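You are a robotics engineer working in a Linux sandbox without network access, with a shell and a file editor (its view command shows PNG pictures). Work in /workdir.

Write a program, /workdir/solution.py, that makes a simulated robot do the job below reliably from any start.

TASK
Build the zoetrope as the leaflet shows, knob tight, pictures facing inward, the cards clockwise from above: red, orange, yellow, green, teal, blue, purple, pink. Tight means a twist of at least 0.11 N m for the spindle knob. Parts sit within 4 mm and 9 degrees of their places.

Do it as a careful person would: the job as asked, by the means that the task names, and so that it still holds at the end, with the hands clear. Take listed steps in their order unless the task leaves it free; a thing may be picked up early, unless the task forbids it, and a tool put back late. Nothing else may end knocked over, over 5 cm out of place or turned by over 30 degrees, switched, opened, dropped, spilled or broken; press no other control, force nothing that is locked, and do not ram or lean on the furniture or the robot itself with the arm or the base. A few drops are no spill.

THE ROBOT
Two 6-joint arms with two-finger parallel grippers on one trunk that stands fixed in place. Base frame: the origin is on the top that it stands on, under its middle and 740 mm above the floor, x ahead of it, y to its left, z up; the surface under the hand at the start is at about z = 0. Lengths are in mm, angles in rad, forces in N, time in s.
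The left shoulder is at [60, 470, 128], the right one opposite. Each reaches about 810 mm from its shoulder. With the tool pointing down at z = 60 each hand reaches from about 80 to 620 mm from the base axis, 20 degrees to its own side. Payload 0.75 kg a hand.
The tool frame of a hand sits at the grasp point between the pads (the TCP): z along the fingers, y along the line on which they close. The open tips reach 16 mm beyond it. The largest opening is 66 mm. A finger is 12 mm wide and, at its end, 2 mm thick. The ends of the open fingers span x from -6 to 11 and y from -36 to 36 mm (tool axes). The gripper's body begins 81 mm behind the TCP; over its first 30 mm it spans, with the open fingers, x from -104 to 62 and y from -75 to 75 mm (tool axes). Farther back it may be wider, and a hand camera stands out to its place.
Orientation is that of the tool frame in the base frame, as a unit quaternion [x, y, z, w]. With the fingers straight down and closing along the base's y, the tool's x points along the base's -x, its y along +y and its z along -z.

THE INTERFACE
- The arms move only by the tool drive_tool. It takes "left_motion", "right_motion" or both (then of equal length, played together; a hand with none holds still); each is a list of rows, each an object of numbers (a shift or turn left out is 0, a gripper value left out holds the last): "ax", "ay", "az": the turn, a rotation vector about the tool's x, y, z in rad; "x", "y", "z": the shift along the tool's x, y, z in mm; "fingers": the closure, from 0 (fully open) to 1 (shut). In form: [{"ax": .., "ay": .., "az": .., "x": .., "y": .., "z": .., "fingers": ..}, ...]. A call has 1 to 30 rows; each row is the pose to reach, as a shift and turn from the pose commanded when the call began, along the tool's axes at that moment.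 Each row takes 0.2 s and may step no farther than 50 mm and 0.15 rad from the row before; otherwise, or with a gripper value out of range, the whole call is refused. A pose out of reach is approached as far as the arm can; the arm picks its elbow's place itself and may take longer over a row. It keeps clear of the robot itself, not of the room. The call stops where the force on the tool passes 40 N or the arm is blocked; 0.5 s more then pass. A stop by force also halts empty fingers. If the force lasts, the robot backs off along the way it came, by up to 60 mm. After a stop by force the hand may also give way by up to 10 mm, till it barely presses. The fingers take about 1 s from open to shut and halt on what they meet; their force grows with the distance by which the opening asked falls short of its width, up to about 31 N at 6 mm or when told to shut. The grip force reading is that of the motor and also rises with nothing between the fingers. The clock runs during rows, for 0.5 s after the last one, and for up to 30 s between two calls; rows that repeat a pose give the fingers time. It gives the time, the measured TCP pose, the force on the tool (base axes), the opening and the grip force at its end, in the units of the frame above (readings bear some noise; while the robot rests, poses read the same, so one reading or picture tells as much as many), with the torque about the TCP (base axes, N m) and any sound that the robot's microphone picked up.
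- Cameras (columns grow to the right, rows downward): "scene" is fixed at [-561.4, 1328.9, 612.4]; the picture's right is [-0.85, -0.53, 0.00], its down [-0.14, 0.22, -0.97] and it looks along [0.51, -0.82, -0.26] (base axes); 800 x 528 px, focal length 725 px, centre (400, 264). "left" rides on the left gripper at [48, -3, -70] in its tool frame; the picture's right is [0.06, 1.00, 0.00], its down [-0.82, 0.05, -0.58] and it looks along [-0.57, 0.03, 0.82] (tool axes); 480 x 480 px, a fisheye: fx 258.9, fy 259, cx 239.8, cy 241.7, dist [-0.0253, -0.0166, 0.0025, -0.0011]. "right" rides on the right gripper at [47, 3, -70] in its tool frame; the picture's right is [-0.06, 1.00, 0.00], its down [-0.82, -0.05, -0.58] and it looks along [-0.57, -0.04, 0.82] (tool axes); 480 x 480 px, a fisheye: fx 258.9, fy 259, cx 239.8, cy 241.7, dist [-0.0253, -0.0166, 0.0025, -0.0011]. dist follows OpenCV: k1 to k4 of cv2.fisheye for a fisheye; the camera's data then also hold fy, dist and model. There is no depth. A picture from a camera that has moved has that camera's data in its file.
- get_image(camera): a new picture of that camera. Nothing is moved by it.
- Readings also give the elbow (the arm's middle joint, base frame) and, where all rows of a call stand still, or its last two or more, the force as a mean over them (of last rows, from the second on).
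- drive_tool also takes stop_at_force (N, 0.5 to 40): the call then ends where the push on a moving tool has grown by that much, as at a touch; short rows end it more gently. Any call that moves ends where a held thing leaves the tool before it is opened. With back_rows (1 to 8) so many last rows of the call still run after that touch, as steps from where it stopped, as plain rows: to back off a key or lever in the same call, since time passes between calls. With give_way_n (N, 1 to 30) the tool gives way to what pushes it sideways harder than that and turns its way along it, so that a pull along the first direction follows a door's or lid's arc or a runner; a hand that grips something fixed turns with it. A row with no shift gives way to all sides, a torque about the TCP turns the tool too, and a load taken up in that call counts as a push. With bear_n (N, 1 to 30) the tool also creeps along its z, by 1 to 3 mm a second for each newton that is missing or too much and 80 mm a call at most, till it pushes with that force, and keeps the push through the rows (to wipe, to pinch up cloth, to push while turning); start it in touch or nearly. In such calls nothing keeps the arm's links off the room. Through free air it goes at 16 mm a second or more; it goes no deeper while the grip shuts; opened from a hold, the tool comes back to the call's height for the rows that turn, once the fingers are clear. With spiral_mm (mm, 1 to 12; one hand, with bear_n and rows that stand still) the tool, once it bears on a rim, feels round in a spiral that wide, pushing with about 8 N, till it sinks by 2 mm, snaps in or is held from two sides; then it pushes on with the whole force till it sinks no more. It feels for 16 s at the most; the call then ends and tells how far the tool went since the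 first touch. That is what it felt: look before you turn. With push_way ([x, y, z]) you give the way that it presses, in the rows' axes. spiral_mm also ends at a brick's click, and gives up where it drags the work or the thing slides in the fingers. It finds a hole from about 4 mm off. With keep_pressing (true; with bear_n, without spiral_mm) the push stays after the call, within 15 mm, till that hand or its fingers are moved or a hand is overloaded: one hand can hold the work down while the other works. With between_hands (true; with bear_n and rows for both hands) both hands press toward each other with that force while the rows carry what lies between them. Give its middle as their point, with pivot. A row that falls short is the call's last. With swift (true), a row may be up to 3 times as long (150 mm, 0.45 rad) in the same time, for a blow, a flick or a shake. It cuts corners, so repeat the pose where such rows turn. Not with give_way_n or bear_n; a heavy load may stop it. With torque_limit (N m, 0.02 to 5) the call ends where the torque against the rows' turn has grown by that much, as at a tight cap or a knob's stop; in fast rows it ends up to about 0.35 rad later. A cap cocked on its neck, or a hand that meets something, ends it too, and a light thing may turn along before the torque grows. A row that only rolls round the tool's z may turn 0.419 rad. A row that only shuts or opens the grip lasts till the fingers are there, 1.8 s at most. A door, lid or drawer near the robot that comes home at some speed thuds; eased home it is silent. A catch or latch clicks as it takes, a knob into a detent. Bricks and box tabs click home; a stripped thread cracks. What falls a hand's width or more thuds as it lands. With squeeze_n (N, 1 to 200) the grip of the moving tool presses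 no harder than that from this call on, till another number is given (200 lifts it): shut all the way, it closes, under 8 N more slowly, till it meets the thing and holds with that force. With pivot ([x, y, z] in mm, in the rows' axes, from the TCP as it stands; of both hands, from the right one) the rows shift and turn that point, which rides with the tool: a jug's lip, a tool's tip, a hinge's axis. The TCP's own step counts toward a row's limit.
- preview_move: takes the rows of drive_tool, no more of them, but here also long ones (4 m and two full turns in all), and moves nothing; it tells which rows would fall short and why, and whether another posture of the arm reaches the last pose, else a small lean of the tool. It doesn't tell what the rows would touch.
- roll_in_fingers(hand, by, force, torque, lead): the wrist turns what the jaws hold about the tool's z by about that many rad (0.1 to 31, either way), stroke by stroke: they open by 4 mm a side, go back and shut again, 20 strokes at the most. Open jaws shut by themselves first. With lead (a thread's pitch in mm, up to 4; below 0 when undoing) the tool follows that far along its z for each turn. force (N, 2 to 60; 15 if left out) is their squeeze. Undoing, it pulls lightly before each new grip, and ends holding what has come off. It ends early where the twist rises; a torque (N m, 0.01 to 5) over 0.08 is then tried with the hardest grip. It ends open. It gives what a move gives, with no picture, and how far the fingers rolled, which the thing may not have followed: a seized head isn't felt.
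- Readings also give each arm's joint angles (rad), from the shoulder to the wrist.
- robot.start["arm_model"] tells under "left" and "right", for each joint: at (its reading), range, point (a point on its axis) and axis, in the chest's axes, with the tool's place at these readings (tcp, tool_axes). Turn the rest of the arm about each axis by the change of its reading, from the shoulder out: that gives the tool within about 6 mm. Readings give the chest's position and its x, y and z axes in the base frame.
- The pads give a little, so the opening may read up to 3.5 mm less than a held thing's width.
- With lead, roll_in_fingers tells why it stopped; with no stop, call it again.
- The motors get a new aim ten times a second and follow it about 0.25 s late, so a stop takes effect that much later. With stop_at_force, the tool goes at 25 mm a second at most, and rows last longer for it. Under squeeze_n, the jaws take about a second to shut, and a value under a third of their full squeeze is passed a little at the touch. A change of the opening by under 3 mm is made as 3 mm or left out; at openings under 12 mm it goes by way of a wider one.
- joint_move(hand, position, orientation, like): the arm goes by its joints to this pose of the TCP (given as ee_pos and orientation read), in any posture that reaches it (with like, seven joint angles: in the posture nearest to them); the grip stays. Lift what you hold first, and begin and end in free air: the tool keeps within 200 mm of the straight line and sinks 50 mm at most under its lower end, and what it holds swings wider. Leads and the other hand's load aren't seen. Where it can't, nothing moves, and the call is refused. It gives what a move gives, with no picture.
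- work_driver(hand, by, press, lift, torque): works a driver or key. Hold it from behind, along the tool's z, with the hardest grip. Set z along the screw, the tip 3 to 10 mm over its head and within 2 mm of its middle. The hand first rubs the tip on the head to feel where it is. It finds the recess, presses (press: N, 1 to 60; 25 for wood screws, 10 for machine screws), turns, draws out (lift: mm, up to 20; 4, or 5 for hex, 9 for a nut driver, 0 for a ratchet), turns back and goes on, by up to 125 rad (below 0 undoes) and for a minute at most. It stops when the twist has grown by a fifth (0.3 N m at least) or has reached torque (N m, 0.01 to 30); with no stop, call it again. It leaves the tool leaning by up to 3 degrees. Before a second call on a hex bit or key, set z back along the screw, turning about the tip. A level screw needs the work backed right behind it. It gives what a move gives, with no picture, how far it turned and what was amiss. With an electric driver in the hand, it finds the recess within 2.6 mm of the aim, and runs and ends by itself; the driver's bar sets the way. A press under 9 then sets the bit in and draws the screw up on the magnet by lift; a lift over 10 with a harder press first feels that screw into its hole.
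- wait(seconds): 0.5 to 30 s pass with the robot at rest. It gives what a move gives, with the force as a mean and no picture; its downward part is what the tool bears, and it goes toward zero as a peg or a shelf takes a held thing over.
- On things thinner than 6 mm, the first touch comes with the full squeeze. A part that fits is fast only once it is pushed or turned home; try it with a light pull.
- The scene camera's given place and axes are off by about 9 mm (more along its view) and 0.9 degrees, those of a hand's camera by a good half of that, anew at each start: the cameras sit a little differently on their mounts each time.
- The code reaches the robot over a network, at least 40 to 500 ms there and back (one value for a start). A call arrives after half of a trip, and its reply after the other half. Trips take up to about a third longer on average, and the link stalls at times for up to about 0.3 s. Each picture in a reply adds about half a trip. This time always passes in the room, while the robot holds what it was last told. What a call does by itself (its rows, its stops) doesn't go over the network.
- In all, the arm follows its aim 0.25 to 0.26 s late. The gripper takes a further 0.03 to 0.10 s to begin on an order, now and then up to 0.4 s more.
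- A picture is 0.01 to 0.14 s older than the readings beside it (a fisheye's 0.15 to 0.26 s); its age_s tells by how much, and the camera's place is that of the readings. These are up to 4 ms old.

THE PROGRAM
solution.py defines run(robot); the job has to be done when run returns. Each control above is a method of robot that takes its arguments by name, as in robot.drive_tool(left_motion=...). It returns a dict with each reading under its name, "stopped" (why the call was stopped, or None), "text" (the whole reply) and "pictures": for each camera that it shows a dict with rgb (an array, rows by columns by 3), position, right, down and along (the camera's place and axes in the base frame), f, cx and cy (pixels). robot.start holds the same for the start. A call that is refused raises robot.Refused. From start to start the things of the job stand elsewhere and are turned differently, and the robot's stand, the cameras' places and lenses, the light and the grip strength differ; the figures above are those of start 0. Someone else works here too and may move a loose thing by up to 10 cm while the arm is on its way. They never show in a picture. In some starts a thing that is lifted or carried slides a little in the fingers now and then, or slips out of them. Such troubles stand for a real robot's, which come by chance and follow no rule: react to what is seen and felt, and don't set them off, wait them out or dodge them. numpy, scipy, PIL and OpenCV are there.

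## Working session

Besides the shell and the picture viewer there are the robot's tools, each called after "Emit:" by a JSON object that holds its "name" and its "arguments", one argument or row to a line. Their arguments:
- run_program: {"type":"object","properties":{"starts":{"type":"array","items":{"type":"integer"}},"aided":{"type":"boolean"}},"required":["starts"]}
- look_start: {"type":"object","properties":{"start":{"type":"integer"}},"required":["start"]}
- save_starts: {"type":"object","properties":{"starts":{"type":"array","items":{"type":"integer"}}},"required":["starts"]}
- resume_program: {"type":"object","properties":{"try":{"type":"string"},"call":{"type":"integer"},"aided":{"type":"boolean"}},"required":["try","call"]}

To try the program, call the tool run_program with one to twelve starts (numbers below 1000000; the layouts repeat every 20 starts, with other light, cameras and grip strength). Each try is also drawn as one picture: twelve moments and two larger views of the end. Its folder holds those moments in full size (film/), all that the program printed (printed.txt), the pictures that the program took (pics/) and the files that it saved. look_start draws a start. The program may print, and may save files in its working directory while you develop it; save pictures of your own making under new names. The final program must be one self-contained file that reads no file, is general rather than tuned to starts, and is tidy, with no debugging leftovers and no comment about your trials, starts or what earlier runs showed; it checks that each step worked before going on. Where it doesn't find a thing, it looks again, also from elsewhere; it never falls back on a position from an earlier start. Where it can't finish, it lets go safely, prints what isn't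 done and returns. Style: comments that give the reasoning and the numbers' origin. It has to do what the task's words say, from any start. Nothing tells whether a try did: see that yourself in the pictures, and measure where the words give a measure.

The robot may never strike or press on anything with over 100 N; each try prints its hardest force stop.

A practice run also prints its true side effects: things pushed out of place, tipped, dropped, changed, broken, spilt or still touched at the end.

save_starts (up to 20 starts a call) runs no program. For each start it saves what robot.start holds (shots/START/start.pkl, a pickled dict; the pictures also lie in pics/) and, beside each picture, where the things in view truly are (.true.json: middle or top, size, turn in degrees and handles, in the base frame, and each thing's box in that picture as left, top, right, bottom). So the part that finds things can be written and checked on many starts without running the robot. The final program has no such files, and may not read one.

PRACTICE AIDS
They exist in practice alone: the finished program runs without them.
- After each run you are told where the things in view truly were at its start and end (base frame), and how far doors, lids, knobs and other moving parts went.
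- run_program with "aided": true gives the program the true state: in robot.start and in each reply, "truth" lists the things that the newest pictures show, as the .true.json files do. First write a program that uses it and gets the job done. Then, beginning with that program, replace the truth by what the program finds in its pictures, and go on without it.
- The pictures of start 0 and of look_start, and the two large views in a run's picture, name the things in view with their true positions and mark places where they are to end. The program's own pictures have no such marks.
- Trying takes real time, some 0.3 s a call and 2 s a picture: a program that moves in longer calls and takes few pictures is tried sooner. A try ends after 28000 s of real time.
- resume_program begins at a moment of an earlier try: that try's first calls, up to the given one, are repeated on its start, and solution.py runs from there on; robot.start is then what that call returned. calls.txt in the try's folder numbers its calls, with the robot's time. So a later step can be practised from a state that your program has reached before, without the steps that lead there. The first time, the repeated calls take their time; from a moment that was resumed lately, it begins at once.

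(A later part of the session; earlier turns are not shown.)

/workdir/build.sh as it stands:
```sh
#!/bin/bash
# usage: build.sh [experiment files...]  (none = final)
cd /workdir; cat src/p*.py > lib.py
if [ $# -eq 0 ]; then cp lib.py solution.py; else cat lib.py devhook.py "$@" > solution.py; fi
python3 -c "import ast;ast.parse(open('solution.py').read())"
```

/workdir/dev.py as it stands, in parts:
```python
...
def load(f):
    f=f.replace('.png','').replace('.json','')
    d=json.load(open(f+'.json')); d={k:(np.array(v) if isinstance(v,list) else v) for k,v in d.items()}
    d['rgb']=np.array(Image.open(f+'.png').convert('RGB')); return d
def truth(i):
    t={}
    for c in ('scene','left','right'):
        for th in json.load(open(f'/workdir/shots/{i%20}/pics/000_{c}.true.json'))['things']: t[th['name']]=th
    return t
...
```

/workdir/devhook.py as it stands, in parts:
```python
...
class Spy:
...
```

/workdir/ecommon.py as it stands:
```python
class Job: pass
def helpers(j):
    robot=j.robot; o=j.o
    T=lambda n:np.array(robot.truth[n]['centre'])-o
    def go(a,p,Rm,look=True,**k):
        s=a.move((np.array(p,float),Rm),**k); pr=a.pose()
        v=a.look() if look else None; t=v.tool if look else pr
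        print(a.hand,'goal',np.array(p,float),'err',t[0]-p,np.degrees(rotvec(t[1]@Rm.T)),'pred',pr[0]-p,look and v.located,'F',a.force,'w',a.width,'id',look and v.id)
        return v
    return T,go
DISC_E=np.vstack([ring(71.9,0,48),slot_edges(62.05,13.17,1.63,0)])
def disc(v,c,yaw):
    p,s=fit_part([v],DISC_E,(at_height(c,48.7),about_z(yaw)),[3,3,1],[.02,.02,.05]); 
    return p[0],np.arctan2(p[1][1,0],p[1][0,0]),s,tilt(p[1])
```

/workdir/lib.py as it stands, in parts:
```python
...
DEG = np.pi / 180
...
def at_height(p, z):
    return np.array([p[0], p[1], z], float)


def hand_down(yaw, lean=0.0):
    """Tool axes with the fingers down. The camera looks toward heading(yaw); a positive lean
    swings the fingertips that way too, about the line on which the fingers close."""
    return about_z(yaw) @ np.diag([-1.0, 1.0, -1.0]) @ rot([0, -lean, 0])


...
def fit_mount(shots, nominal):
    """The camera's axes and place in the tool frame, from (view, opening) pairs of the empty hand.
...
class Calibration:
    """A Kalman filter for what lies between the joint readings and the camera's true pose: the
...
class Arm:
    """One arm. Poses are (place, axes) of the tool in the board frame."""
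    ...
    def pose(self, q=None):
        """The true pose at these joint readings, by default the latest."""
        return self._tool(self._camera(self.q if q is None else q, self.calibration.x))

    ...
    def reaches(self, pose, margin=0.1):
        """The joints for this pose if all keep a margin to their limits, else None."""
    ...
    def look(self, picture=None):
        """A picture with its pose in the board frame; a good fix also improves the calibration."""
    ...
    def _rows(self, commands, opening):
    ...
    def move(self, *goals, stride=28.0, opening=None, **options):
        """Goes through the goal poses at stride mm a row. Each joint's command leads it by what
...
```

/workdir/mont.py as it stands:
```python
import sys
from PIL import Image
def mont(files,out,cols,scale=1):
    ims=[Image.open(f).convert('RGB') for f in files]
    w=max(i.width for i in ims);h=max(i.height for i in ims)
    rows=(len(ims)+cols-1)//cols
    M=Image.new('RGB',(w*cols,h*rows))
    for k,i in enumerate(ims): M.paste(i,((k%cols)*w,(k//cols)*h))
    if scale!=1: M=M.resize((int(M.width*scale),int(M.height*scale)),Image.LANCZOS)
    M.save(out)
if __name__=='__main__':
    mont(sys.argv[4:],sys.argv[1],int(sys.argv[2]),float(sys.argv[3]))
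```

```bash
cd /workdir; python3 -c "
from dev import *
for i in range(20):
    t=truth(i); o=np.r_[t['zoetrope kit board']['centre'][:2],0]
    f=lambda n:(np.array(t[n]['centre'])-o).astype(int).tolist()+[t[n]['tilt']] if n in t else None
    k=f('spindle knob')
    print(i,o[:2],'collar',f('bearing collar'),'knob',k,'d',k and int(np.hypot(k[0]-10,k[1])),'tt',f('slotted turntable'),'leaf',f('zoetrope leaflet'),t['zoetrope leaflet']['yaw'],[n for n in t if not any(w in n for w in('card','collar','knob','turntable','leaflet','stand','board'))])
s=pickle.load(open('shots/0/start.pkl','rb')); print(s.keys())
for i in range(20):
    s=pickle.load(open(f'shots/{i}/start.pkl','rb')); print(np.round(s['left_ee_pos']),np.round(s['right_ee_pos']),end=' | ')
"; python3 mont.py v/a.png 4 0.75 shots/{2,6,9,14}/pics/000_{left,right}.png
```

```text
0 [348. -49.] collar [-96, -61, 15, 0] knob None d None tt [-63, 308, 22, 0] leaf [279, -55, 133, 0] -84.0 []
1 [348. -49.] collar [-213, -64, 8, 0] knob [-73, -54, 14, 0] d 99 tt [-84, 199, 22, 0] leaf [305, -87, 133, 0] -94.0 []
2 [298. -49.] collar [-89, -18, 15, 0] knob [-125, -170, 14, 0] d 217 tt [-48, 321, 22, 0] leaf [305, 66, 133, 0] -85.0 []
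3 [348. -49.] collar [-199, -103, 8, 0] knob [33, -335, 14, 0] d 335 tt [-52, 282, 22, 0] leaf [271, 124, 133, 0] -96.0 []
4 [348. -49.] collar [-137, -119, 13, 26] knob [127, -276, 14, 0] d 299 tt [-42, 171, 22, 0] leaf [300, -2, 133, 0] -81.0 []
5 [348. -49.] collar [-186, -134, 8, 0] knob [-75, -69, 14, 0] d 109 tt [-87, 228, 22, 0] leaf [260, 57, 133, 0] -88.0 []
6 [348. -49.] collar [-126, -82, 15, 0] knob [-136, 56, 11, 40] d 156 tt [-96, 237, 22, 0] leaf [285, 107, 133, 0] -89.0 []
7 [348. -49.] collar [-204, -3, 8, 0] knob [-77, -144, 14, 0] d 168 tt [-103, 181, 22, 0] leaf [288, 16, 133, 0] -93.0 []
8 [348. -49.] collar [-191, -114, 8, 0] knob [128, -154, 14, 0] d 194 tt [-79, 219, 22, 0] leaf [291, 118, 133, 0] -92.0 []
9 [348. -49.] collar [-81, -76, 15, 0] knob [21, -287, 14, 0] d 287 tt [-32, 169, 22, 0] leaf [294, -22, 133, 0] -101.0 []
10 [348. -49.] collar [-101, -34, 15, 0] knob [88, -346, 11, 44] d 354 tt [-37, 312, 22, 0] leaf [284, 52, 133, 0] -85.0 []
11 [348. -49.] collar [-123, -125, 15, 0] knob [-37, -127, 14, 0] d 135 tt [-39, 247, 22, 0] leaf [286, 28, 133, 0] -92.0 []
12 [348. -49.] collar [-211, -21, 8, 0] knob [-68, -4, 14, 0] d 78 tt [-28, 320, 22, 0] leaf [291, 28, 133, 0] -98.0 []
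13 [348. -49.] collar [-219, -90, 8, 0] knob [-66, 23, 14, 0] d 79 tt [-62, 222, 22, 0] leaf [290, 103, 133, 0] -94.0 []
14 [348. -49.] collar [-139, -118, 12, 23] knob [-51, -192, 14, 0] d 201 tt [-73, 200, 22, 0] leaf [263, -91, 133, 0] -86.0 []
15 [348. -49.] collar [-182, -35, 8, 0] knob [-57, -296, 14, 0] d 303 tt [-92, 214, 22, 0] leaf [254, 82, 133, 0] -88.0 []
16 [298. -49.] collar [-116, -84, 15, 0] knob [116, -84, 14, 0] d 135 tt [-42, 315, 22, 0] leaf [274, 48, 133, 0] -97.0 []
17 [348. -49.] collar [-195, -45, 8, 0] knob [-112, 74, 14, 0] d 142 tt [-104, 212, 22, 0] leaf [288, -119, 133, 0] -85.0 []
18 [298. -49.] collar [-188, -33, 8, 0] knob [-80, 103, 14, 0] d 136 tt [-68, 289, 22, 0] leaf [267, 110, 133, 0] -88.0 []
19 [348. -49.] collar [-180, -57, 8, 0] knob [129, -91, 14, 0] d 149 tt [-21, 185, 22, 0] leaf [296, -86, 133, 0] -100.0 []
dict_keys(['stopped', 'text', 'time_s', 'left_ee_pos', 'left_orientation', 'left_ft_force', 'left_torque', 'left_grip_width', 'left_finger_force', 'left_joint angles', 'left_elbow', 'right_ee_pos', 'right_orientation', 'right_ft_force', 'right_torque', 'right_grip_width', 'right_finger_force', 'right_joint angles', 'right_elbow', 'chest position', 'chest axes', 'pictures', 'arm_model'])
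[349.  41. 220.] [ 273. -225.  308.] | [337. 104. 256.] [ 366. -200.  222.] | [343.  78. 221.] [ 329. -257.  243.] | [350.  41. 220.] [ 321. -267.  260.] | [346.  62. 221.] [ 359. -213.  222.] | [347.  60. 220.] [ 297. -192.  291.] | [345.  73. 221.] [ 369. -194.  222.] | [346.  66. 220.] [ 293. -198.  265.] | [282.  62. 273.] [ 276. -222.  310.] | [342.  84. 220.] [ 283. -213.  298.] | [339.  96. 221.] [ 380. -255.  222.] | [344.  76. 221.] [ 282. -213.  324.] | [336. 104. 221.] [ 312. -166.  286.] | [337. 104. 221.] [ 304. -179.  268.] | [338.  98. 221.] [ 385. -328.  261.] | [345.  74. 220.] [ 287. -207.  315.] | [346.  70. 220.] [ 402. -258.  222.] | [337. 103. 221.] [ 353. -222.  222.] | [322. 142. 221.] [ 317. -152.  222.] | [346.  65. 220.] [ 350. -228.  243.] | 
```

View /workdir/v/a.png

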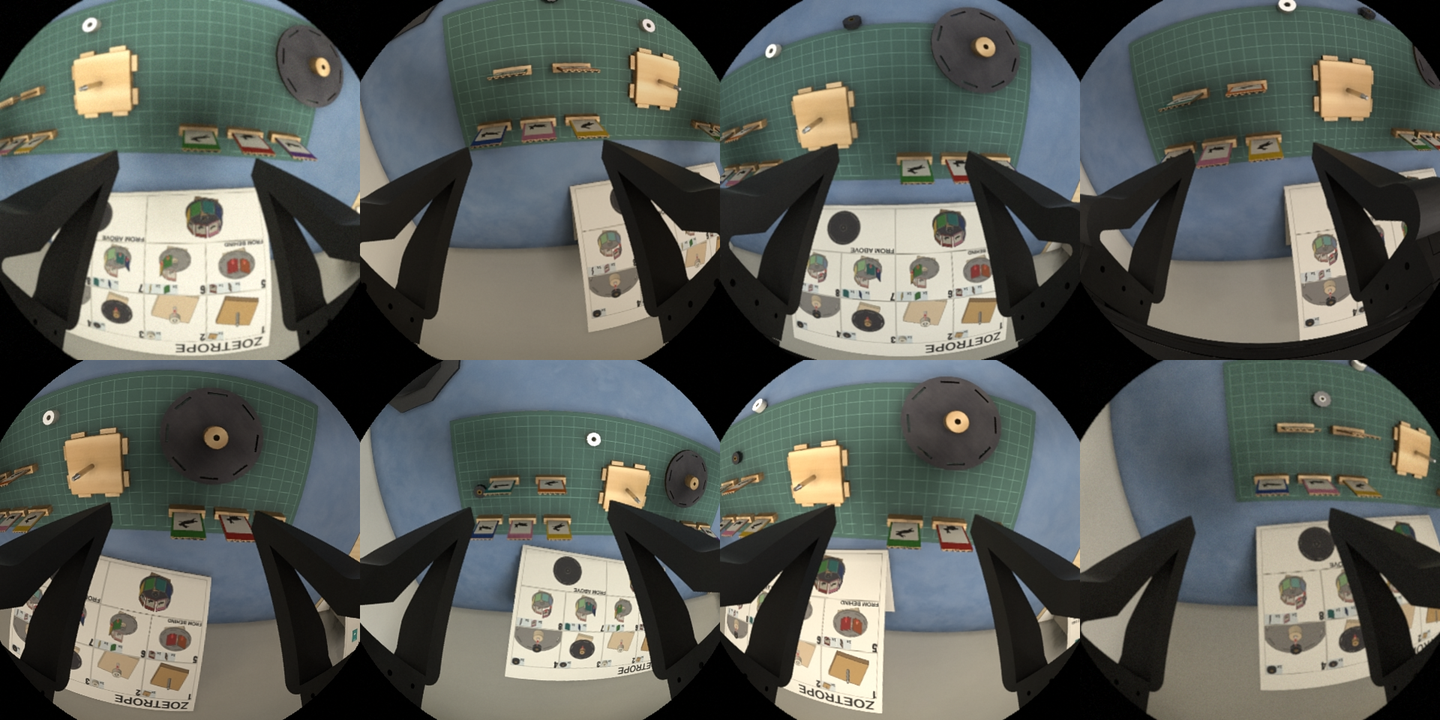

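```bash
cd /workdir
cat > e7.py <<'E'
def run(robot):
    robot=Spy(robot); j=Job(); j.robot=robot
    cal=Calibration(); L=j.left=Arm(robot,'left',cal); R=j.right=Arm(robot,'right',cal)
    o=np.r_[robot.truth['zoetrope kit board']['centre'][:2],0]; j.o=o
    T,go=helpers(j); shots={}
    for a in(L,R):
        a.tag='start'; v=a.look(robot.start['pictures'][a.hand]); shots[a.hand]=[(v,a.width)]
    for a,ps in((L,[([-20,170,190],-40,40),([-50,210,200],0,66),([-60,300,200],-60,20)]),(R,[([100,-230,200],0,66),([0,-40,180],50,20),([-70,-205,200],0,66),([-120,-80,200],-90,40)])):
        a.tag='survey'
        for p,y,w in ps: shots[a.hand].append((go(a,p,hand_down(y*DEG),opening=w),a.width))
        a.mount=fit_mount(shots[a.hand],a.stated_mount)
    def pre(a,goals):
        qs=[a.reaches(g) for g in goals]
        if any(q is None for q in qs): return 'noIK'
        return robot.r.preview_move(**{a.hand+'_motion':a._rows([q-a.slack for q in qs],None)})['text']
    c=T('bearing collar'); ok=[]
    for y in range(-120,240,30):
        t=pre(R,[(at_height(c,150),hand_down(y*DEG)),(at_height(c,c[2]+10),hand_down(y*DEG))]); print('collar',c+o,y,t[:150])
        if t.startswith('every'): ok.append(y)
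    for n,ys in(('bearing collar',ok),('spindle knob',[180 if T('spindle knob')[0]>100 else 0])):
        c=T(n); y=min(ys,key=lambda y:abs(y)+(0 if y%180==0 else 100)); H=hand_down(y*DEG); R.tag=n
        R.move((at_height(R.pose()[0],170),R.pose()[1]),(at_height(c,170),H),opening=42)
        go(R,at_height(T(n),125),H); go(R,at_height(T(n),T(n)[2]+(45 if n[0]=='b' else 95)),H,stride=12)
        R.move((at_height(c,170),H))
    print('done')
E
./build.sh ecommon.py e7.py
```

```text
(no output)
```

Emit:
{"name": "run_program", "arguments": {
  "starts": [20,21,22,23,24,25,26,27,28,29],
  "aided": true
}}

```text
start 20: the program ran to its end; ended at 59 s after 49 calls; force stops 0; side effects: none; picture: runs/013_start20/film.png
truly, at the start (base frame, mm): bearing collar middle [252.0, -110.0, 15.0], turned 69.0 degrees; slotted turntable middle [285.0, 259.0, 22.0], turned 104.0 degrees; red picture card middle [433.0, 161.0, 49.0], turned -90.0 degrees; orange picture card middle [348.0, -199.0, 49.0], turned -90.0 degrees; yellow picture card middle [433.0, -184.0, 49.0], turned -90.0 degrees; green picture card middle [433.0, 91.0, 49.0], turned -90.0 degrees; teal picture card middle [348.0, -284.0, 49.0], turned -90.0 degrees; blue picture card middle [433.0, -324.0, 49.0], turned -90.0 degrees; purple picture card middle [433.0, 231.0, 49.0], turned -90.0 degrees; pink picture card middle [433.0, -254.0, 49.0], turned -90.0 degrees; spindle knob middle [470.0, -397.0, 10.0], turned 97.0 degrees; spindle stand middle [358.0, -49.0, 45.0], turned -90.0 degrees; zoetrope kit board middle [348.0, -49.0, 13.0], turned -90.0 degrees; zoetrope leaflet middle [627.0, -104.0, 133.0], turned -84.0 degrees
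truly, at the end (base frame, mm): bearing collar middle [252.0, -110.0, 15.0], turned 69.0 degrees; slotted turntable middle [285.0, 259.0, 22.0], turned 104.0 degrees; red picture card middle [433.0, 161.0, 49.0], turned -90.0 degrees; orange picture card middle [348.0, -199.0, 49.0], turned -90.0 degrees; yellow picture card middle [433.0, -184.0, 49.0], turned -90.0 degrees; green picture card middle [433.0, 91.0, 49.0], turned -90.0 degrees; teal picture card middle [348.0, -284.0, 49.0], turned -90.0 degrees; blue picture card middle [433.0, -324.0, 49.0], turned -90.0 degrees; purple picture card middle [433.0, 231.0, 49.0], turned -90.0 degrees; pink picture card middle [433.0, -254.0, 49.0], turned -90.0 degrees; spindle knob middle [470.0, -397.0, 10.0], turned 97.0 degrees; zoetrope leaflet middle [627.0, -104.0, 133.0], turned -84.0 degrees; spindle stand middle [358.0, -49.0, 45.0], turned -90.0 degrees; zoetrope kit board middle [348.0, -49.0, 13.0], turned -90.0 degrees
50. 210. 200.] err [2.  1.  1.3] [-0.2 -0.  -0.2] pred [-0.5 -0.1  1.3] True F [ 1.6 -3.2  0.7] w 66.0 id 3
left goal [-60. 300. 200.] err [-0.6  1.5  2.3] [-0.5 -0.6  0.3] pred [-0.8  1.5  2.5] True F [ 1.5 -2.8  0.6] w 19.8 id 4
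right goal [ 100. -230.  200.] err [-0.7 -0.2 -4.8] [-0.4  0.6  0.1] pred [ 0.4  1.3 -3.3] True F [-3.  -1.6 -1.1] w 66.0 id 5
right goal [  0. -40. 180.] err [-4.6  0.9 -2. ] [-0.   0.5  0.1] pred [-1.1 -0.4 -2.4] True F [-1.9 -3.8 -1.6] w 19.6 id 6
right goal [ -70. -205.  200.] err [-0.8 -1.7  6.2] [ 0.6 -0.8 -0.1] pred [-0.3 -0.9  5.3] True F [2.3 1.5 1.3] w 65.8 id 7
right goal [-120.  -80.  200.] err [-1.6  2.5 -3.4] [-0.3  0.4 -0. ] pred [ 0.3  0.7 -4.1] True F [-1.7 -2.7 -1.3] w 39.9 id 8
collar [ 252. -110.   15.] -120 noIK
collar [ 252. -110.   15.] -90 every row is in reach
collar [ 252. -110.   15.] -60 every row is in reach
collar [ 252. -110.   15.] -30 every row is in reach
collar [ 252. -110.   15.] 0 every row is in reach
collar [ 252. -110.   15.] 30 every row is in reach
collar [ 252. -110.   15.] 60 every row is in reach
collar [ 252. -110.   15.] 90 right hand would fall short: row 2 (row 2: joint 6 at its end (1 is at the shoulder); short by 55.0 mm and 2.775 rad; another posture of the arm reach
collar [ 252. -110.   15.] 120 right hand would fall short: row 1, 2 (row 1: joint 6 at its end (1 is at the shoulder); short by 46.0 mm and 2.286 rad; another posture of the arm re
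collar [ 252. -110.   15.] 150 right hand would fall short: row 1, 2 (row 1: joint 6 at its end (1 is at the shoulder); short by 44.0 mm and 1.745 rad; another posture of the arm re
collar [ 252. -110.   15.] 180 right hand would fall short: row 1, 2 (row 1: joint 6 at its end (1 is at the shoulder); short by 41.0 mm and 1.239 rad; another posture of the arm re
collar [ 252. -110.   15.] 210 right hand would fall short: row 1, 2 (row 1: joint 6 at its end (1 is at the shoulder); short by 35.0 mm and 0.698 rad; another posture of the arm re
right goal [-96. -61. 125.] err [-0.8  0.8  0.4] [ 0.  -0.1 -0.3] pred [-0.3  0.9  2.1] True F [-0.4  0.6  1.6] w 42.9 id 9
right goal [-96. -61.  60.] err [-0.3  0.7 -2.3] [0.1 0.2 0.3] pred [ 0.3 -0.6 -1.8] True F [-0.3  0.3  2.1] w 42.9 id 10
right goal [ 122. -348.  125.] err [-1.1 -2.7  1.1] [-0.6  0.1 -0. ] pred [-0.5 -0.5  3.9] True F [-0.5  0.9  1.5] w 42.9 id 11
right goal [ 122. -348.  105.] err [ 1.2 -1.5 -2. ] [-0.2  0.   0. ] pred [ 1.9 -1.3 -1.5] True F [ 1.4 -0.3  1.4] w 42.9 id 12
done

start 21: the program crashed; ended at 34 s after 32 calls; force stops 0; side effects: none; picture: runs/013_start21/film.png
truly, at the start (base frame, mm): bearing collar middle [135.0, -113.0, 8.0], turned 36.0 degrees; slotted turntable middle [264.0, 150.0, 22.0], turned -115.0 degrees; red picture card middle [433.0, 161.0, 49.0], turned -90.0 degrees; orange picture card middle [348.0, -199.0, 49.0], turned -90.0 degrees; yellow picture card middle [433.0, -184.0, 49.0], turned -90.0 degrees; green picture card middle [433.0, 91.0, 49.0], turned -90.0 degrees; teal picture card middle [348.0, -284.0, 49.0], turned -90.0 degrees; blue picture card middle [433.0, -324.0, 49.0], turned -90.0 degrees; purple picture card middle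 [433.0, 231.0, 49.0], turned -90.0 degrees; pink picture card middle [433.0, -254.0, 49.0], turned -90.0 degrees; spindle knob middle [275.0, -103.0, 14.0], turned 178.0 degrees; spindle stand middle [358.0, -49.0, 45.0], turned -90.0 degrees; zoetrope kit board middle [348.0, -49.0, 13.0], turned -90.0 degrees; zoetrope leaflet middle [653.0, -136.0, 133.0], turned -94.0 degrees
truly, at the end (base frame, mm): bearing collar middle [135.0, -113.0, 8.0], turned 36.0 degrees; slotted turntable middle [264.0, 150.0, 22.0], turned -115.0 degrees; red picture card middle [433.0, 161.0, 49.0], turned -90.0 degrees; orange picture card middle [348.0, -199.0, 49.0], turned -90.0 degrees; yellow picture card middle [433.0, -184.0, 49.0], turned -90.0 degrees; green picture card middle [433.0, 91.0, 49.0], turned -90.0 degrees; blue picture card middle [433.0, -324.0, 49.0], turned -90.0 degrees; purple picture card middle [433.0, 231.0, 49.0], turned -90.0 degrees; pink picture card middle [433.0, -254.0, 49.0], turned -90.0 degrees; spindle knob middle [275.0, -103.0, 14.0], turned 178.0 degrees; spindle stand middle [358.0, -49.0, 45.0], turned -90.0 degrees; zoetrope kit board middle [348.0, -49.0, 13.0], turned -90.0 degrees; zoetrope leaflet middle [653.0, -136.0, 133.0], turned -94.0 degrees
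ight hand would fall short: row 1, 2 (row 1: joint 6 at its end (1 is at the shoulder); short by 60.0 mm and 0.297 rad; no clear posture reaches the 
collar [ 135. -113.    8.] -90 noIK
collar [ 135. -113.    8.] -60 right hand would fall short: row 1, 2 (row 1: the arm would meet the robot's body; short by 14.0 mm and 0.07 rad; no clear posture reaches the last po
collar [ 135. -113.    8.] -30 right hand would fall short: row 1, 2 (row 1: the arm would meet the robot's body; short by 14.0 mm and 0.14 rad; no clear posture reaches the last po
collar [ 135. -113.    8.] 0 right hand would fall short: row 1, 2 (row 1: the arm would meet the robot's body; short by 13.0 mm and 0.192 rad; no clear posture reaches the last p
collar [ 135. -113.    8.] 30 right hand would fall short: row 1, 2 (row 1: the arm would meet the robot's body; short by 13.0 mm and 0.262 rad; no clear posture reaches the last p
collar [ 135. -113.    8.] 60 right hand would fall short: row 1, 2 (row 1: the arm would meet the robot's body; short by 14.0 mm and 0.332 rad; no clear posture reaches the last p
collar [ 135. -113.    8.] 90 right hand would fall short: row 1, 2 (row 1: joint 6 at its end (1 is at the shoulder); short by 98.0 mm and 2.81 rad; no clear posture reaches the l
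collar [ 135. -113.    8.] 120 right hand would fall short: row 1, 2 (row 1: joint 6 at its end (1 is at the shoulder); short by 96.0 mm and 2.304 rad; no clear posture reaches the 
collar [ 135. -113.    8.] 150 right hand would fall short: row 1, 2 (row 1: joint 6 at its end (1 is at the shoulder); short by 93.0 mm and 1.78 rad; no clear posture reaches the l
collar [ 135. -113.    8.] 180 right hand would fall short: row 1, 2 (row 1: joint 6 at its end (1 is at the shoulder); short by 89.0 mm and 1.257 rad; no clear posture reaches the 
collar [ 135. -113.    8.] 210 right hand would fall short: row 1, 2 (row 1: joint 6 at its end (1 is at the shoulder); short by 81.0 mm and 0.75 rad; no clear posture reaches the l
Traceback (most recent call last):
  File "solution.py", line 750, in run
    c=T(n); y=min(ys,key=lambda y:abs(y)+(0 if y%180==0 else 100)); H=hand_down(y*DEG); R.tag=n
              ~~~^^^^^^^^^^^^^^^^^^^^^^^^^^^^^^^^^^^^^^^^^^^^^^^^^
ValueError: min() iterable argument is empty

start 22: the program ran to its end; ended at 53 s after 48 calls; force stops 0; side effects: none; picture: runs/013_start22/film.png
truly, at the start (base frame, mm): bearing collar middle [209.0, -67.0, 15.0], turned -21.0 degrees; slotted turntable middle [250.0, 272.0, 22.0], turned 2.0 degrees; red picture card middle [383.0, 161.0, 49.0], turned -90.0 degrees; orange picture card middle [298.0, -199.0, 49.0], turned -90.0 degrees; yellow picture card middle [383.0, -184.0, 49.0], turned -90.0 degrees; green picture card middle [383.0, 91.0, 49.0], turned -90.0 degrees; teal picture card middle [298.0, -284.0, 49.0], turned -90.0 degrees; blue picture card middle [383.0, -324.0, 49.0], turned -90.0 degrees; purple picture card middle [383.0, 231.0, 49.0], turned -90.0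 degrees; pink picture card middle [383.0, -254.0, 49.0], turned -90.0 degrees; spindle knob middle [173.0, -219.0, 14.0], turned -122.0 degrees; spindle stand middle [308.0, -49.0, 45.0], turned -90.0 degrees; zoetrope kit board middle [298.0, -49.0, 13.0], turned -90.0 degrees; zoetrope leaflet middle [603.0, 17.0, 133.0], turned -85.0 degrees
truly, at the end (base frame, mm): bearing collar middle [209.0, -67.0, 15.0], turned -21.0 degrees; slotted turntable middle [250.0, 272.0, 22.0], turned 2.0 degrees; red picture card middle [383.0, 161.0, 49.0], turned -90.0 degrees; orange picture card middle [298.0, -199.0, 49.0], turned -90.0 degrees; yellow picture card middle [383.0, -184.0, 49.0], turned -90.0 degrees; green picture card middle [383.0, 91.0, 49.0], turned -90.0 degrees; teal picture card middle [298.0, -284.0, 49.0], turned -90.0 degrees; blue picture card middle [383.0, -324.0, 49.0], turned -90.0 degrees; purple picture card middle [383.0, 231.0, 49.0], turned -90.0 degrees; pink picture card middle [383.0, -254.0, 49.0], turned -90.0 degrees; spindle knob middle [173.0, -219.0, 14.0], turned -122.0 degrees; spindle stand middle [308.0, -49.0, 45.0], turned -90.0 degrees; zoetrope kit board middle [298.0, -49.0, 13.0], turned -90.0 degrees; zoetrope leaflet middle [603.0, 17.0, 133.0], turned -85.0 degrees
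left goal [-20. 170. 190.] err [-0.8  2.1  2.4] [-0.1 -0.3 -0.2] pred [1.1 0.7 2.8] True F [ 3.2 -4.   0.4] w 40.0 id 2
left goal [-50. 210. 200.] err [-4.7 -3.4 -0. ] [-0.2 -0.4 -0.4] pred [-0.1 -0.2 -0.4] True F [ 1.9 -2.9  1.4] w 65.9 id 3
left goal [-60. 300. 200.] err [-0.5  1.1  3.1] [-0.2 -0.3 -0. ] pred [-1.2  0.4  2.5] True F [ 1.6 -2.8  0.9] w 20.4 id 4
right goal [ 100. -230.  200.] err [-1.   1.3 -5. ] [-0.7  0.5  0.1] pred [ 0.3  1.  -4.2] True F [-0.6 -0.2  1.9] w 65.9 id 5
right goal [  0. -40. 180.] err [-1.6 -0.5 -2.4] [-0.1  0.6  0.3] pred [-1.3 -0.5 -2.8] True F [-2.6 -2.4 -1.3] w 19.6 id 6
right goal [ -70. -205.  200.] err [-0.3 -2.9  4.8] [ 1.  -1.   0.1] pred [-0.2  1.2  4.7] True F [1.3 1.6 0.2] w 65.9 id 7
right goal [-120.  -80.  200.] err [-0.1 -3.2 -2.7] [-0.1  0.4  0.2] pred [ 0.1 -3.  -3.7] True F [-0.5 -3.3 -0.5] w 40.0 id 8
collar [209. -67.  15.] -120 noIK
collar [209. -67.  15.] -90 every row is in reach
collar [209. -67.  15.] -60 every row is in reach
collar [209. -67.  15.] -30 every row is in reach
collar [209. -67.  15.] 0 every row is in reach
collar [209. -67.  15.] 30 every row is in reach
collar [209. -67.  15.] 60 every row is in reach
collar [209. -67.  15.] 90 every row is in reach
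collar [209. -67.  15.] 120 right hand would fall short: row 1, 2 (row 1: joint 6 at its end (1 is at the shoulder); short by 72.0 mm and 2.321 rad; another posture of the arm re
collar [209. -67.  15.] 150 right hand would fall short: row 1, 2 (row 1: joint 6 at its end (1 is at the shoulder); short by 69.0 mm and 1.798 rad; another posture of the arm re
collar [209. -67.  15.] 180 right hand would fall short: row 1, 2 (row 1: joint 6 at its end (1 is at the shoulder); short by 64.0 mm and 1.257 rad; another posture of the arm re
collar [209. -67.  15.] 210 right hand would fall short: row 1, 2 (row 1: joint 6 at its end (1 is at the shoulder); short by 56.0 mm and 0.733 rad; another posture of the arm re
right goal [-89. -18. 125.] err [-1.8  1.3 -1.1] [-0.1  0.   0. ] pred [-0.5  1.4  1.3] True F [0.7 1.4 1.1] w 42.9 id 9
right goal [-89. -18.  60.] err [ 0.9  0.4 -2. ] [-0.   0.   0.4] pred [ 1.4  0.8 -1.5] True F [-0.2 -0.2  2.4] w 42.9 id 10
right goal [-125. -170.  125.] err [-0.4 -1.  -0.4] [-0.3  0.1 -0.1] pred [-0.1 -1.1 -0.3] True F [0.  0.4 1.7] w 42.9 id 11
right goal [-125. -170.  109.] err [ 0.2 -0.  -1.1] [-0.3  0.1 -0.1] pred [ 0.2 -0.1 -0.8] True F [0.2 0.  1.3] w 42.9 id 12
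done

start 23: the program ran to its end; ended at 63 s after 49 calls; force stops 0; side effects: none; picture: runs/013_start23/film.png
truly, at the start (base frame, mm): bearing collar middle [149.0, -152.0, 8.0], turned 46.0 degrees; slotted turntable middle [296.0, 233.0, 22.0], turned 17.0 degrees; red picture card middle [433.0, 161.0, 49.0], turned -90.0 degrees; orange picture card middle [348.0, -199.0, 49.0], turned -90.0 degrees; yellow picture card middle [433.0, -184.0, 49.0], turned -90.0 degrees; green picture card middle [433.0, 91.0, 49.0], turned -90.0 degrees; teal picture card middle [348.0, -284.0, 49.0], turned -90.0 degrees; blue picture card middle [433.0, -324.0, 49.0], turned -90.0 degrees; purple picture card middle [433.0, 231.0, 49.0], turned -90.0 degrees; pink picture card middle [433.0, -254.0, 49.0], turned -90.0 degrees; spindle knob middle [381.0, -384.0, 14.0], turned -20.0 degrees; spindle stand middle [358.0, -49.0, 45.0], turned -90.0 degrees; zoetrope kit board middle [348.0, -49.0, 13.0], turned -90.0 degrees; zoetrope leaflet middle [619.0, 75.0, 133.0], turned -96.0 degrees
truly, at the end (base frame, mm): slotted turntable middle [296.0, 233.0, 22.0], turned 17.0 degrees; red picture card middle [433.0, 161.0, 49.0], turned -90.0 degrees; orange picture card middle [348.0, -199.0, 49.0], turned -90.0 degrees; yellow picture card middle [433.0, -184.0, 49.0], turned -90.0 degrees; green picture card middle [433.0, 91.0, 49.0], turned -90.0 degrees; teal picture card middle [348.0, -284.0, 49.0], turned -90.0 degrees; blue picture card middle [433.0, -324.0, 49.0], turned -90.0 degrees; purple picture card middle [433.0, 231.0, 49.0], turned -90.0 degrees; pink picture card middle [433.0, -254.0, 49.0], turned -90.0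 degrees; spindle knob middle [381.0, -384.0, 14.0], turned -20.0 degrees; spindle stand middle [358.0, -49.0, 45.0], turned -90.0 degrees; zoetrope kit board middle [348.0, -49.0, 13.0], turned -90.0 degrees; zoetrope leaflet middle [619.0, 75.0, 133.0], turned -96.0 degrees
 200.] err [-0.7  0.5  1.6] [-0.3 -0.3  0.1] pred [0.2 0.6 1.8] True F [ 2.2 -3.   1.8] w 66.0 id 3
left goal [-60. 300. 200.] err [-2.2  0.2  1.4] [-0.  -0.5  0.2] pred [-1.3 -0.2  1. ] True F [ 2.  -2.6  0.1] w 20.0 id 4
right goal [ 100. -230.  200.] err [-1.6 -2.1 -5.4] [-0.5  0.5 -0.1] pred [-2.2 -1.3 -5.2] True F [-3.6 -2.6 -0.8] w 66.0 id 5
right goal [  0. -40. 180.] err [ 8.   1.3 -2.7] [-0.1  0.1  0.2] pred [ 2.5  1.3 -2.6] True F [0.9 1.9 0.7] w 20.2 id 6
right goal [ -70. -205.  200.] err [ 0.2 -1.   4.2] [ 0.9 -0.8  0.1] pred [2.1 0.7 4.8] True F [2.6 2.5 0. ] w 65.8 id 7
right goal [-120.  -80.  200.] err [-1.7 -0.8 -3.8] [0.4 0.4 0.2] pred [-0.7 -1.1 -4.6] True F [-2.4 -3.8 -1. ] w 39.8 id 8
collar [ 149. -152.    8.] -120 right hand would fall short: row 1, 2 (row 1: joint 6 at its end (1 is at the shoulder); short by 42.0 mm and 0.244 rad; another posture of the arm re
collar [ 149. -152.    8.] -90 every row is in reach
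collar [ 149. -152.    8.] -60 every row is in reach
collar [ 149. -152.    8.] -30 every row is in reach
collar [ 149. -152.    8.] 0 every row is in reach
collar [ 149. -152.    8.] 30 every row is in reach
collar [ 149. -152.    8.] 60 every row is in reach
collar [ 149. -152.    8.] 90 every row is in reach
collar [ 149. -152.    8.] 120 right hand would fall short: row 1, 2 (row 1: joint 6 at its end (1 is at the shoulder); short by 79.0 mm and 2.251 rad; another posture of the arm re
collar [ 149. -152.    8.] 150 right hand would fall short: row 1, 2 (row 1: joint 6 at its end (1 is at the shoulder); short by 76.0 mm and 1.728 rad; another posture of the arm re
collar [ 149. -152.    8.] 180 right hand would fall short: row 1, 2 (row 1: joint 6 at its end (1 is at the shoulder); short by 71.0 mm and 1.222 rad; another posture of the arm re
collar [ 149. -152.    8.] 210 right hand would fall short: row 1, 2 (row 1: joint 6 at its end (1 is at the shoulder); short by 63.0 mm and 0.716 rad; another posture of the arm re
right goal [-199. -103.  125.] err [-1.2  0.4 -3. ] [-0.5  0.   0.3] pred [-0.6  1.7 -0.2] True F [0.1 0.3 1.7] w 42.8 id 9
right goal [-199. -103.   53.] err [-1.1 -1.1 -2.2] [-0.6  0.   0.3] pred [-1.2  0.1 -0.8] True F [0.8 0.  1.4] w 42.8 id 10
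right goal [  33. -335.  125.] err [ 2.7 -1.9  3. ] [-0.3 -0.2 -0.1] pred [ 2.1 -0.2  2.2] True F [0.5 0.5 0.7] w 42.8 id 11
right goal [  33. -335.  109.] err [ 0.5 -0.5 -2.1] [ 0.1  0.1 -0.2] pred [ 0.9 -1.  -1.4] True F [ 0.6 -0.2  0.8] w 42.8 id 12
done

start 24: the program ran to its end; ended at 61 s after 49 calls; force stops 0; side effects: none; picture: runs/013_start24/film.png
truly, at the start (base frame, mm): bearing collar middle [211.0, -168.0, 13.0], turned -104.0 degrees; slotted turntable middle [306.0, 122.0, 22.0], turned 34.0 degrees; red picture card middle [433.0, 161.0, 49.0], turned -90.0 degrees; orange picture card middle [348.0, -199.0, 49.0], turned -90.0 degrees; yellow picture card middle [433.0, -184.0, 49.0], turned -90.0 degrees; green picture card middle [433.0, 91.0, 49.0], turned -90.0 degrees; teal picture card middle [348.0, -284.0, 49.0], turned -90.0 degrees; blue picture card middle [433.0, -324.0, 49.0], turned -90.0 degrees; purple picture card middle [433.0, 231.0, 49.0], turned -90.0 degrees; pink picture card middle [433.0, -254.0, 49.0], turned -90.0 degrees; spindle knob middle [475.0, -325.0, 14.0], turned -132.0 degrees; spindle stand middle [358.0, -49.0, 45.0], turned -90.0 degrees; zoetrope kit board middle [348.0, -49.0, 13.0], turned -90.0 degrees; zoetrope leaflet middle [648.0, -51.0, 133.0], turned -81.0 degrees
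truly, at the end (base frame, mm): bearing collar middle [211.0, -168.0, 13.0], turned -104.0 degrees; slotted turntable middle [306.0, 122.0, 22.0], turned 34.0 degrees; red picture card middle [433.0, 161.0, 49.0], turned -90.0 degrees; orange picture card middle [348.0, -199.0, 49.0], turned -90.0 degrees; yellow picture card middle [433.0, -184.0, 49.0], turned -90.0 degrees; green picture card middle [433.0, 91.0, 49.0], turned -90.0 degrees; teal picture card middle [348.0, -284.0, 49.0], turned -90.0 degrees; blue picture card middle [433.0, -324.0, 49.0], turned -90.0 degrees; purple picture card middle [433.0, 231.0, 49.0], turned -90.0 degrees; pink picture card middle [433.0, -254.0, 49.0], turned -90.0 degrees; spindle knob middle [475.0, -325.0, 14.0], turned -132.0 degrees; zoetrope leaflet middle [648.0, -51.0, 133.0], turned -81.0 degrees; spindle stand middle [358.0, -49.0, 45.0], turned -90.0 degrees; zoetrope kit board middle [348.0, -49.0, 13.0], turned -90.0 degrees
oal [-50. 210. 200.] err [ 1.5 -1.4  0.7] [-0.4 -0.4 -0.1] pred [ 0.5 -1.4  0.3] True F [ 1.9 -3.2  1. ] w 66.1 id 3
left goal [-60. 300. 200.] err [3.8 0.5 2.7] [-0.5 -0.4  0.3] pred [0.1 0.3 1.7] True F [ 2.3 -3.   1.2] w 19.6 id 4
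right goal [ 100. -230.  200.] err [-0.2 -6.4 -8.4] [-0.4  0.8 -0. ] pred [-0.2 -0.4 -5.6] True F [-3.6 -1.5 -0.3] w 66.1 id 5
right goal [  0. -40. 180.] err [ 2.6 -4.5 -1.4] [-0.   0.5  0.1] pred [-0.5  1.1 -2.4] True F [-3.  -3.9 -1.9] w 20.6 id 6
right goal [ -70. -205.  200.] err [ 0.3 -0.3  3.8] [ 0.6 -0.7 -0. ] pred [0.8 1.  4.8] True F [1.2 2.1 0. ] w 66.1 id 7
right goal [-120.  -80.  200.] err [ 0.6 -2.8 -3.1] [-0.  1. -0.] pred [ 1.4 -1.8 -3.9] True F [-0.8 -1.8 -1.6] w 39.9 id 8
collar [ 211. -168.   13.] -120 noIK
collar [ 211. -168.   13.] -90 every row is in reach
collar [ 211. -168.   13.] -60 every row is in reach
collar [ 211. -168.   13.] -30 every row is in reach
collar [ 211. -168.   13.] 0 every row is in reach
collar [ 211. -168.   13.] 30 every row is in reach
collar [ 211. -168.   13.] 60 every row is in reach
collar [ 211. -168.   13.] 90 right hand would fall short: row 1, 2 (row 1: joint 6 at its end (1 is at the shoulder); short by 47.0 mm and 2.793 rad; another posture of the arm re
collar [ 211. -168.   13.] 120 right hand would fall short: row 1, 2 (row 1: joint 6 at its end (1 is at the shoulder); short by 45.0 mm and 2.286 rad; another posture of the arm re
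collar [ 211. -168.   13.] 150 right hand would fall short: row 1, 2 (row 1: joint 6 at its end (1 is at the shoulder); short by 44.0 mm and 1.745 rad; another posture of the arm re
collar [ 211. -168.   13.] 180 right hand would fall short: row 1, 2 (row 1: joint 6 at its end (1 is at the shoulder); short by 41.0 mm and 1.222 rad; another posture of the arm re
collar [ 211. -168.   13.] 210 right hand would fall short: row 1, 2 (row 1: joint 6 at its end (1 is at the shoulder); short by 35.0 mm and 0.698 rad; another posture of the arm re
right goal [-137. -119.  125.] err [-2.   0.4 -3.7] [-0.6  0.3  0.6] pred [-1.3  1.  -2.4] True F [-0.5 -0.1  0.7] w 43.0 id 9
right goal [-137. -119.   58.] err [-0.1  0.2 -1. ] [-0. -0.  0.] pred [ 0.3  0.3 -0.1] True F [0.3 0.7 2. ] w 43.0 id 10
right goal [ 127. -276.  125.] err [ 1.8  0.5 -2.1] [-0.4  0.2  0.1] pred [ 0.7  0.1 -0.1] True F [-0.1  0.5  2.2] w 43.0 id 11
right goal [ 127. -276.  109.] err [-0.9  0.5 -1.9] [ 0.   0.  -0.1] pred [-0.5  0.5 -1.2] True F [ 0.3 -0.2  1. ] w 43.0 id 12
done

start 25: the program ran to its end; ended at 51 s after 48 calls; force stops 0; side effects: none; picture: runs/013_start25/film.png
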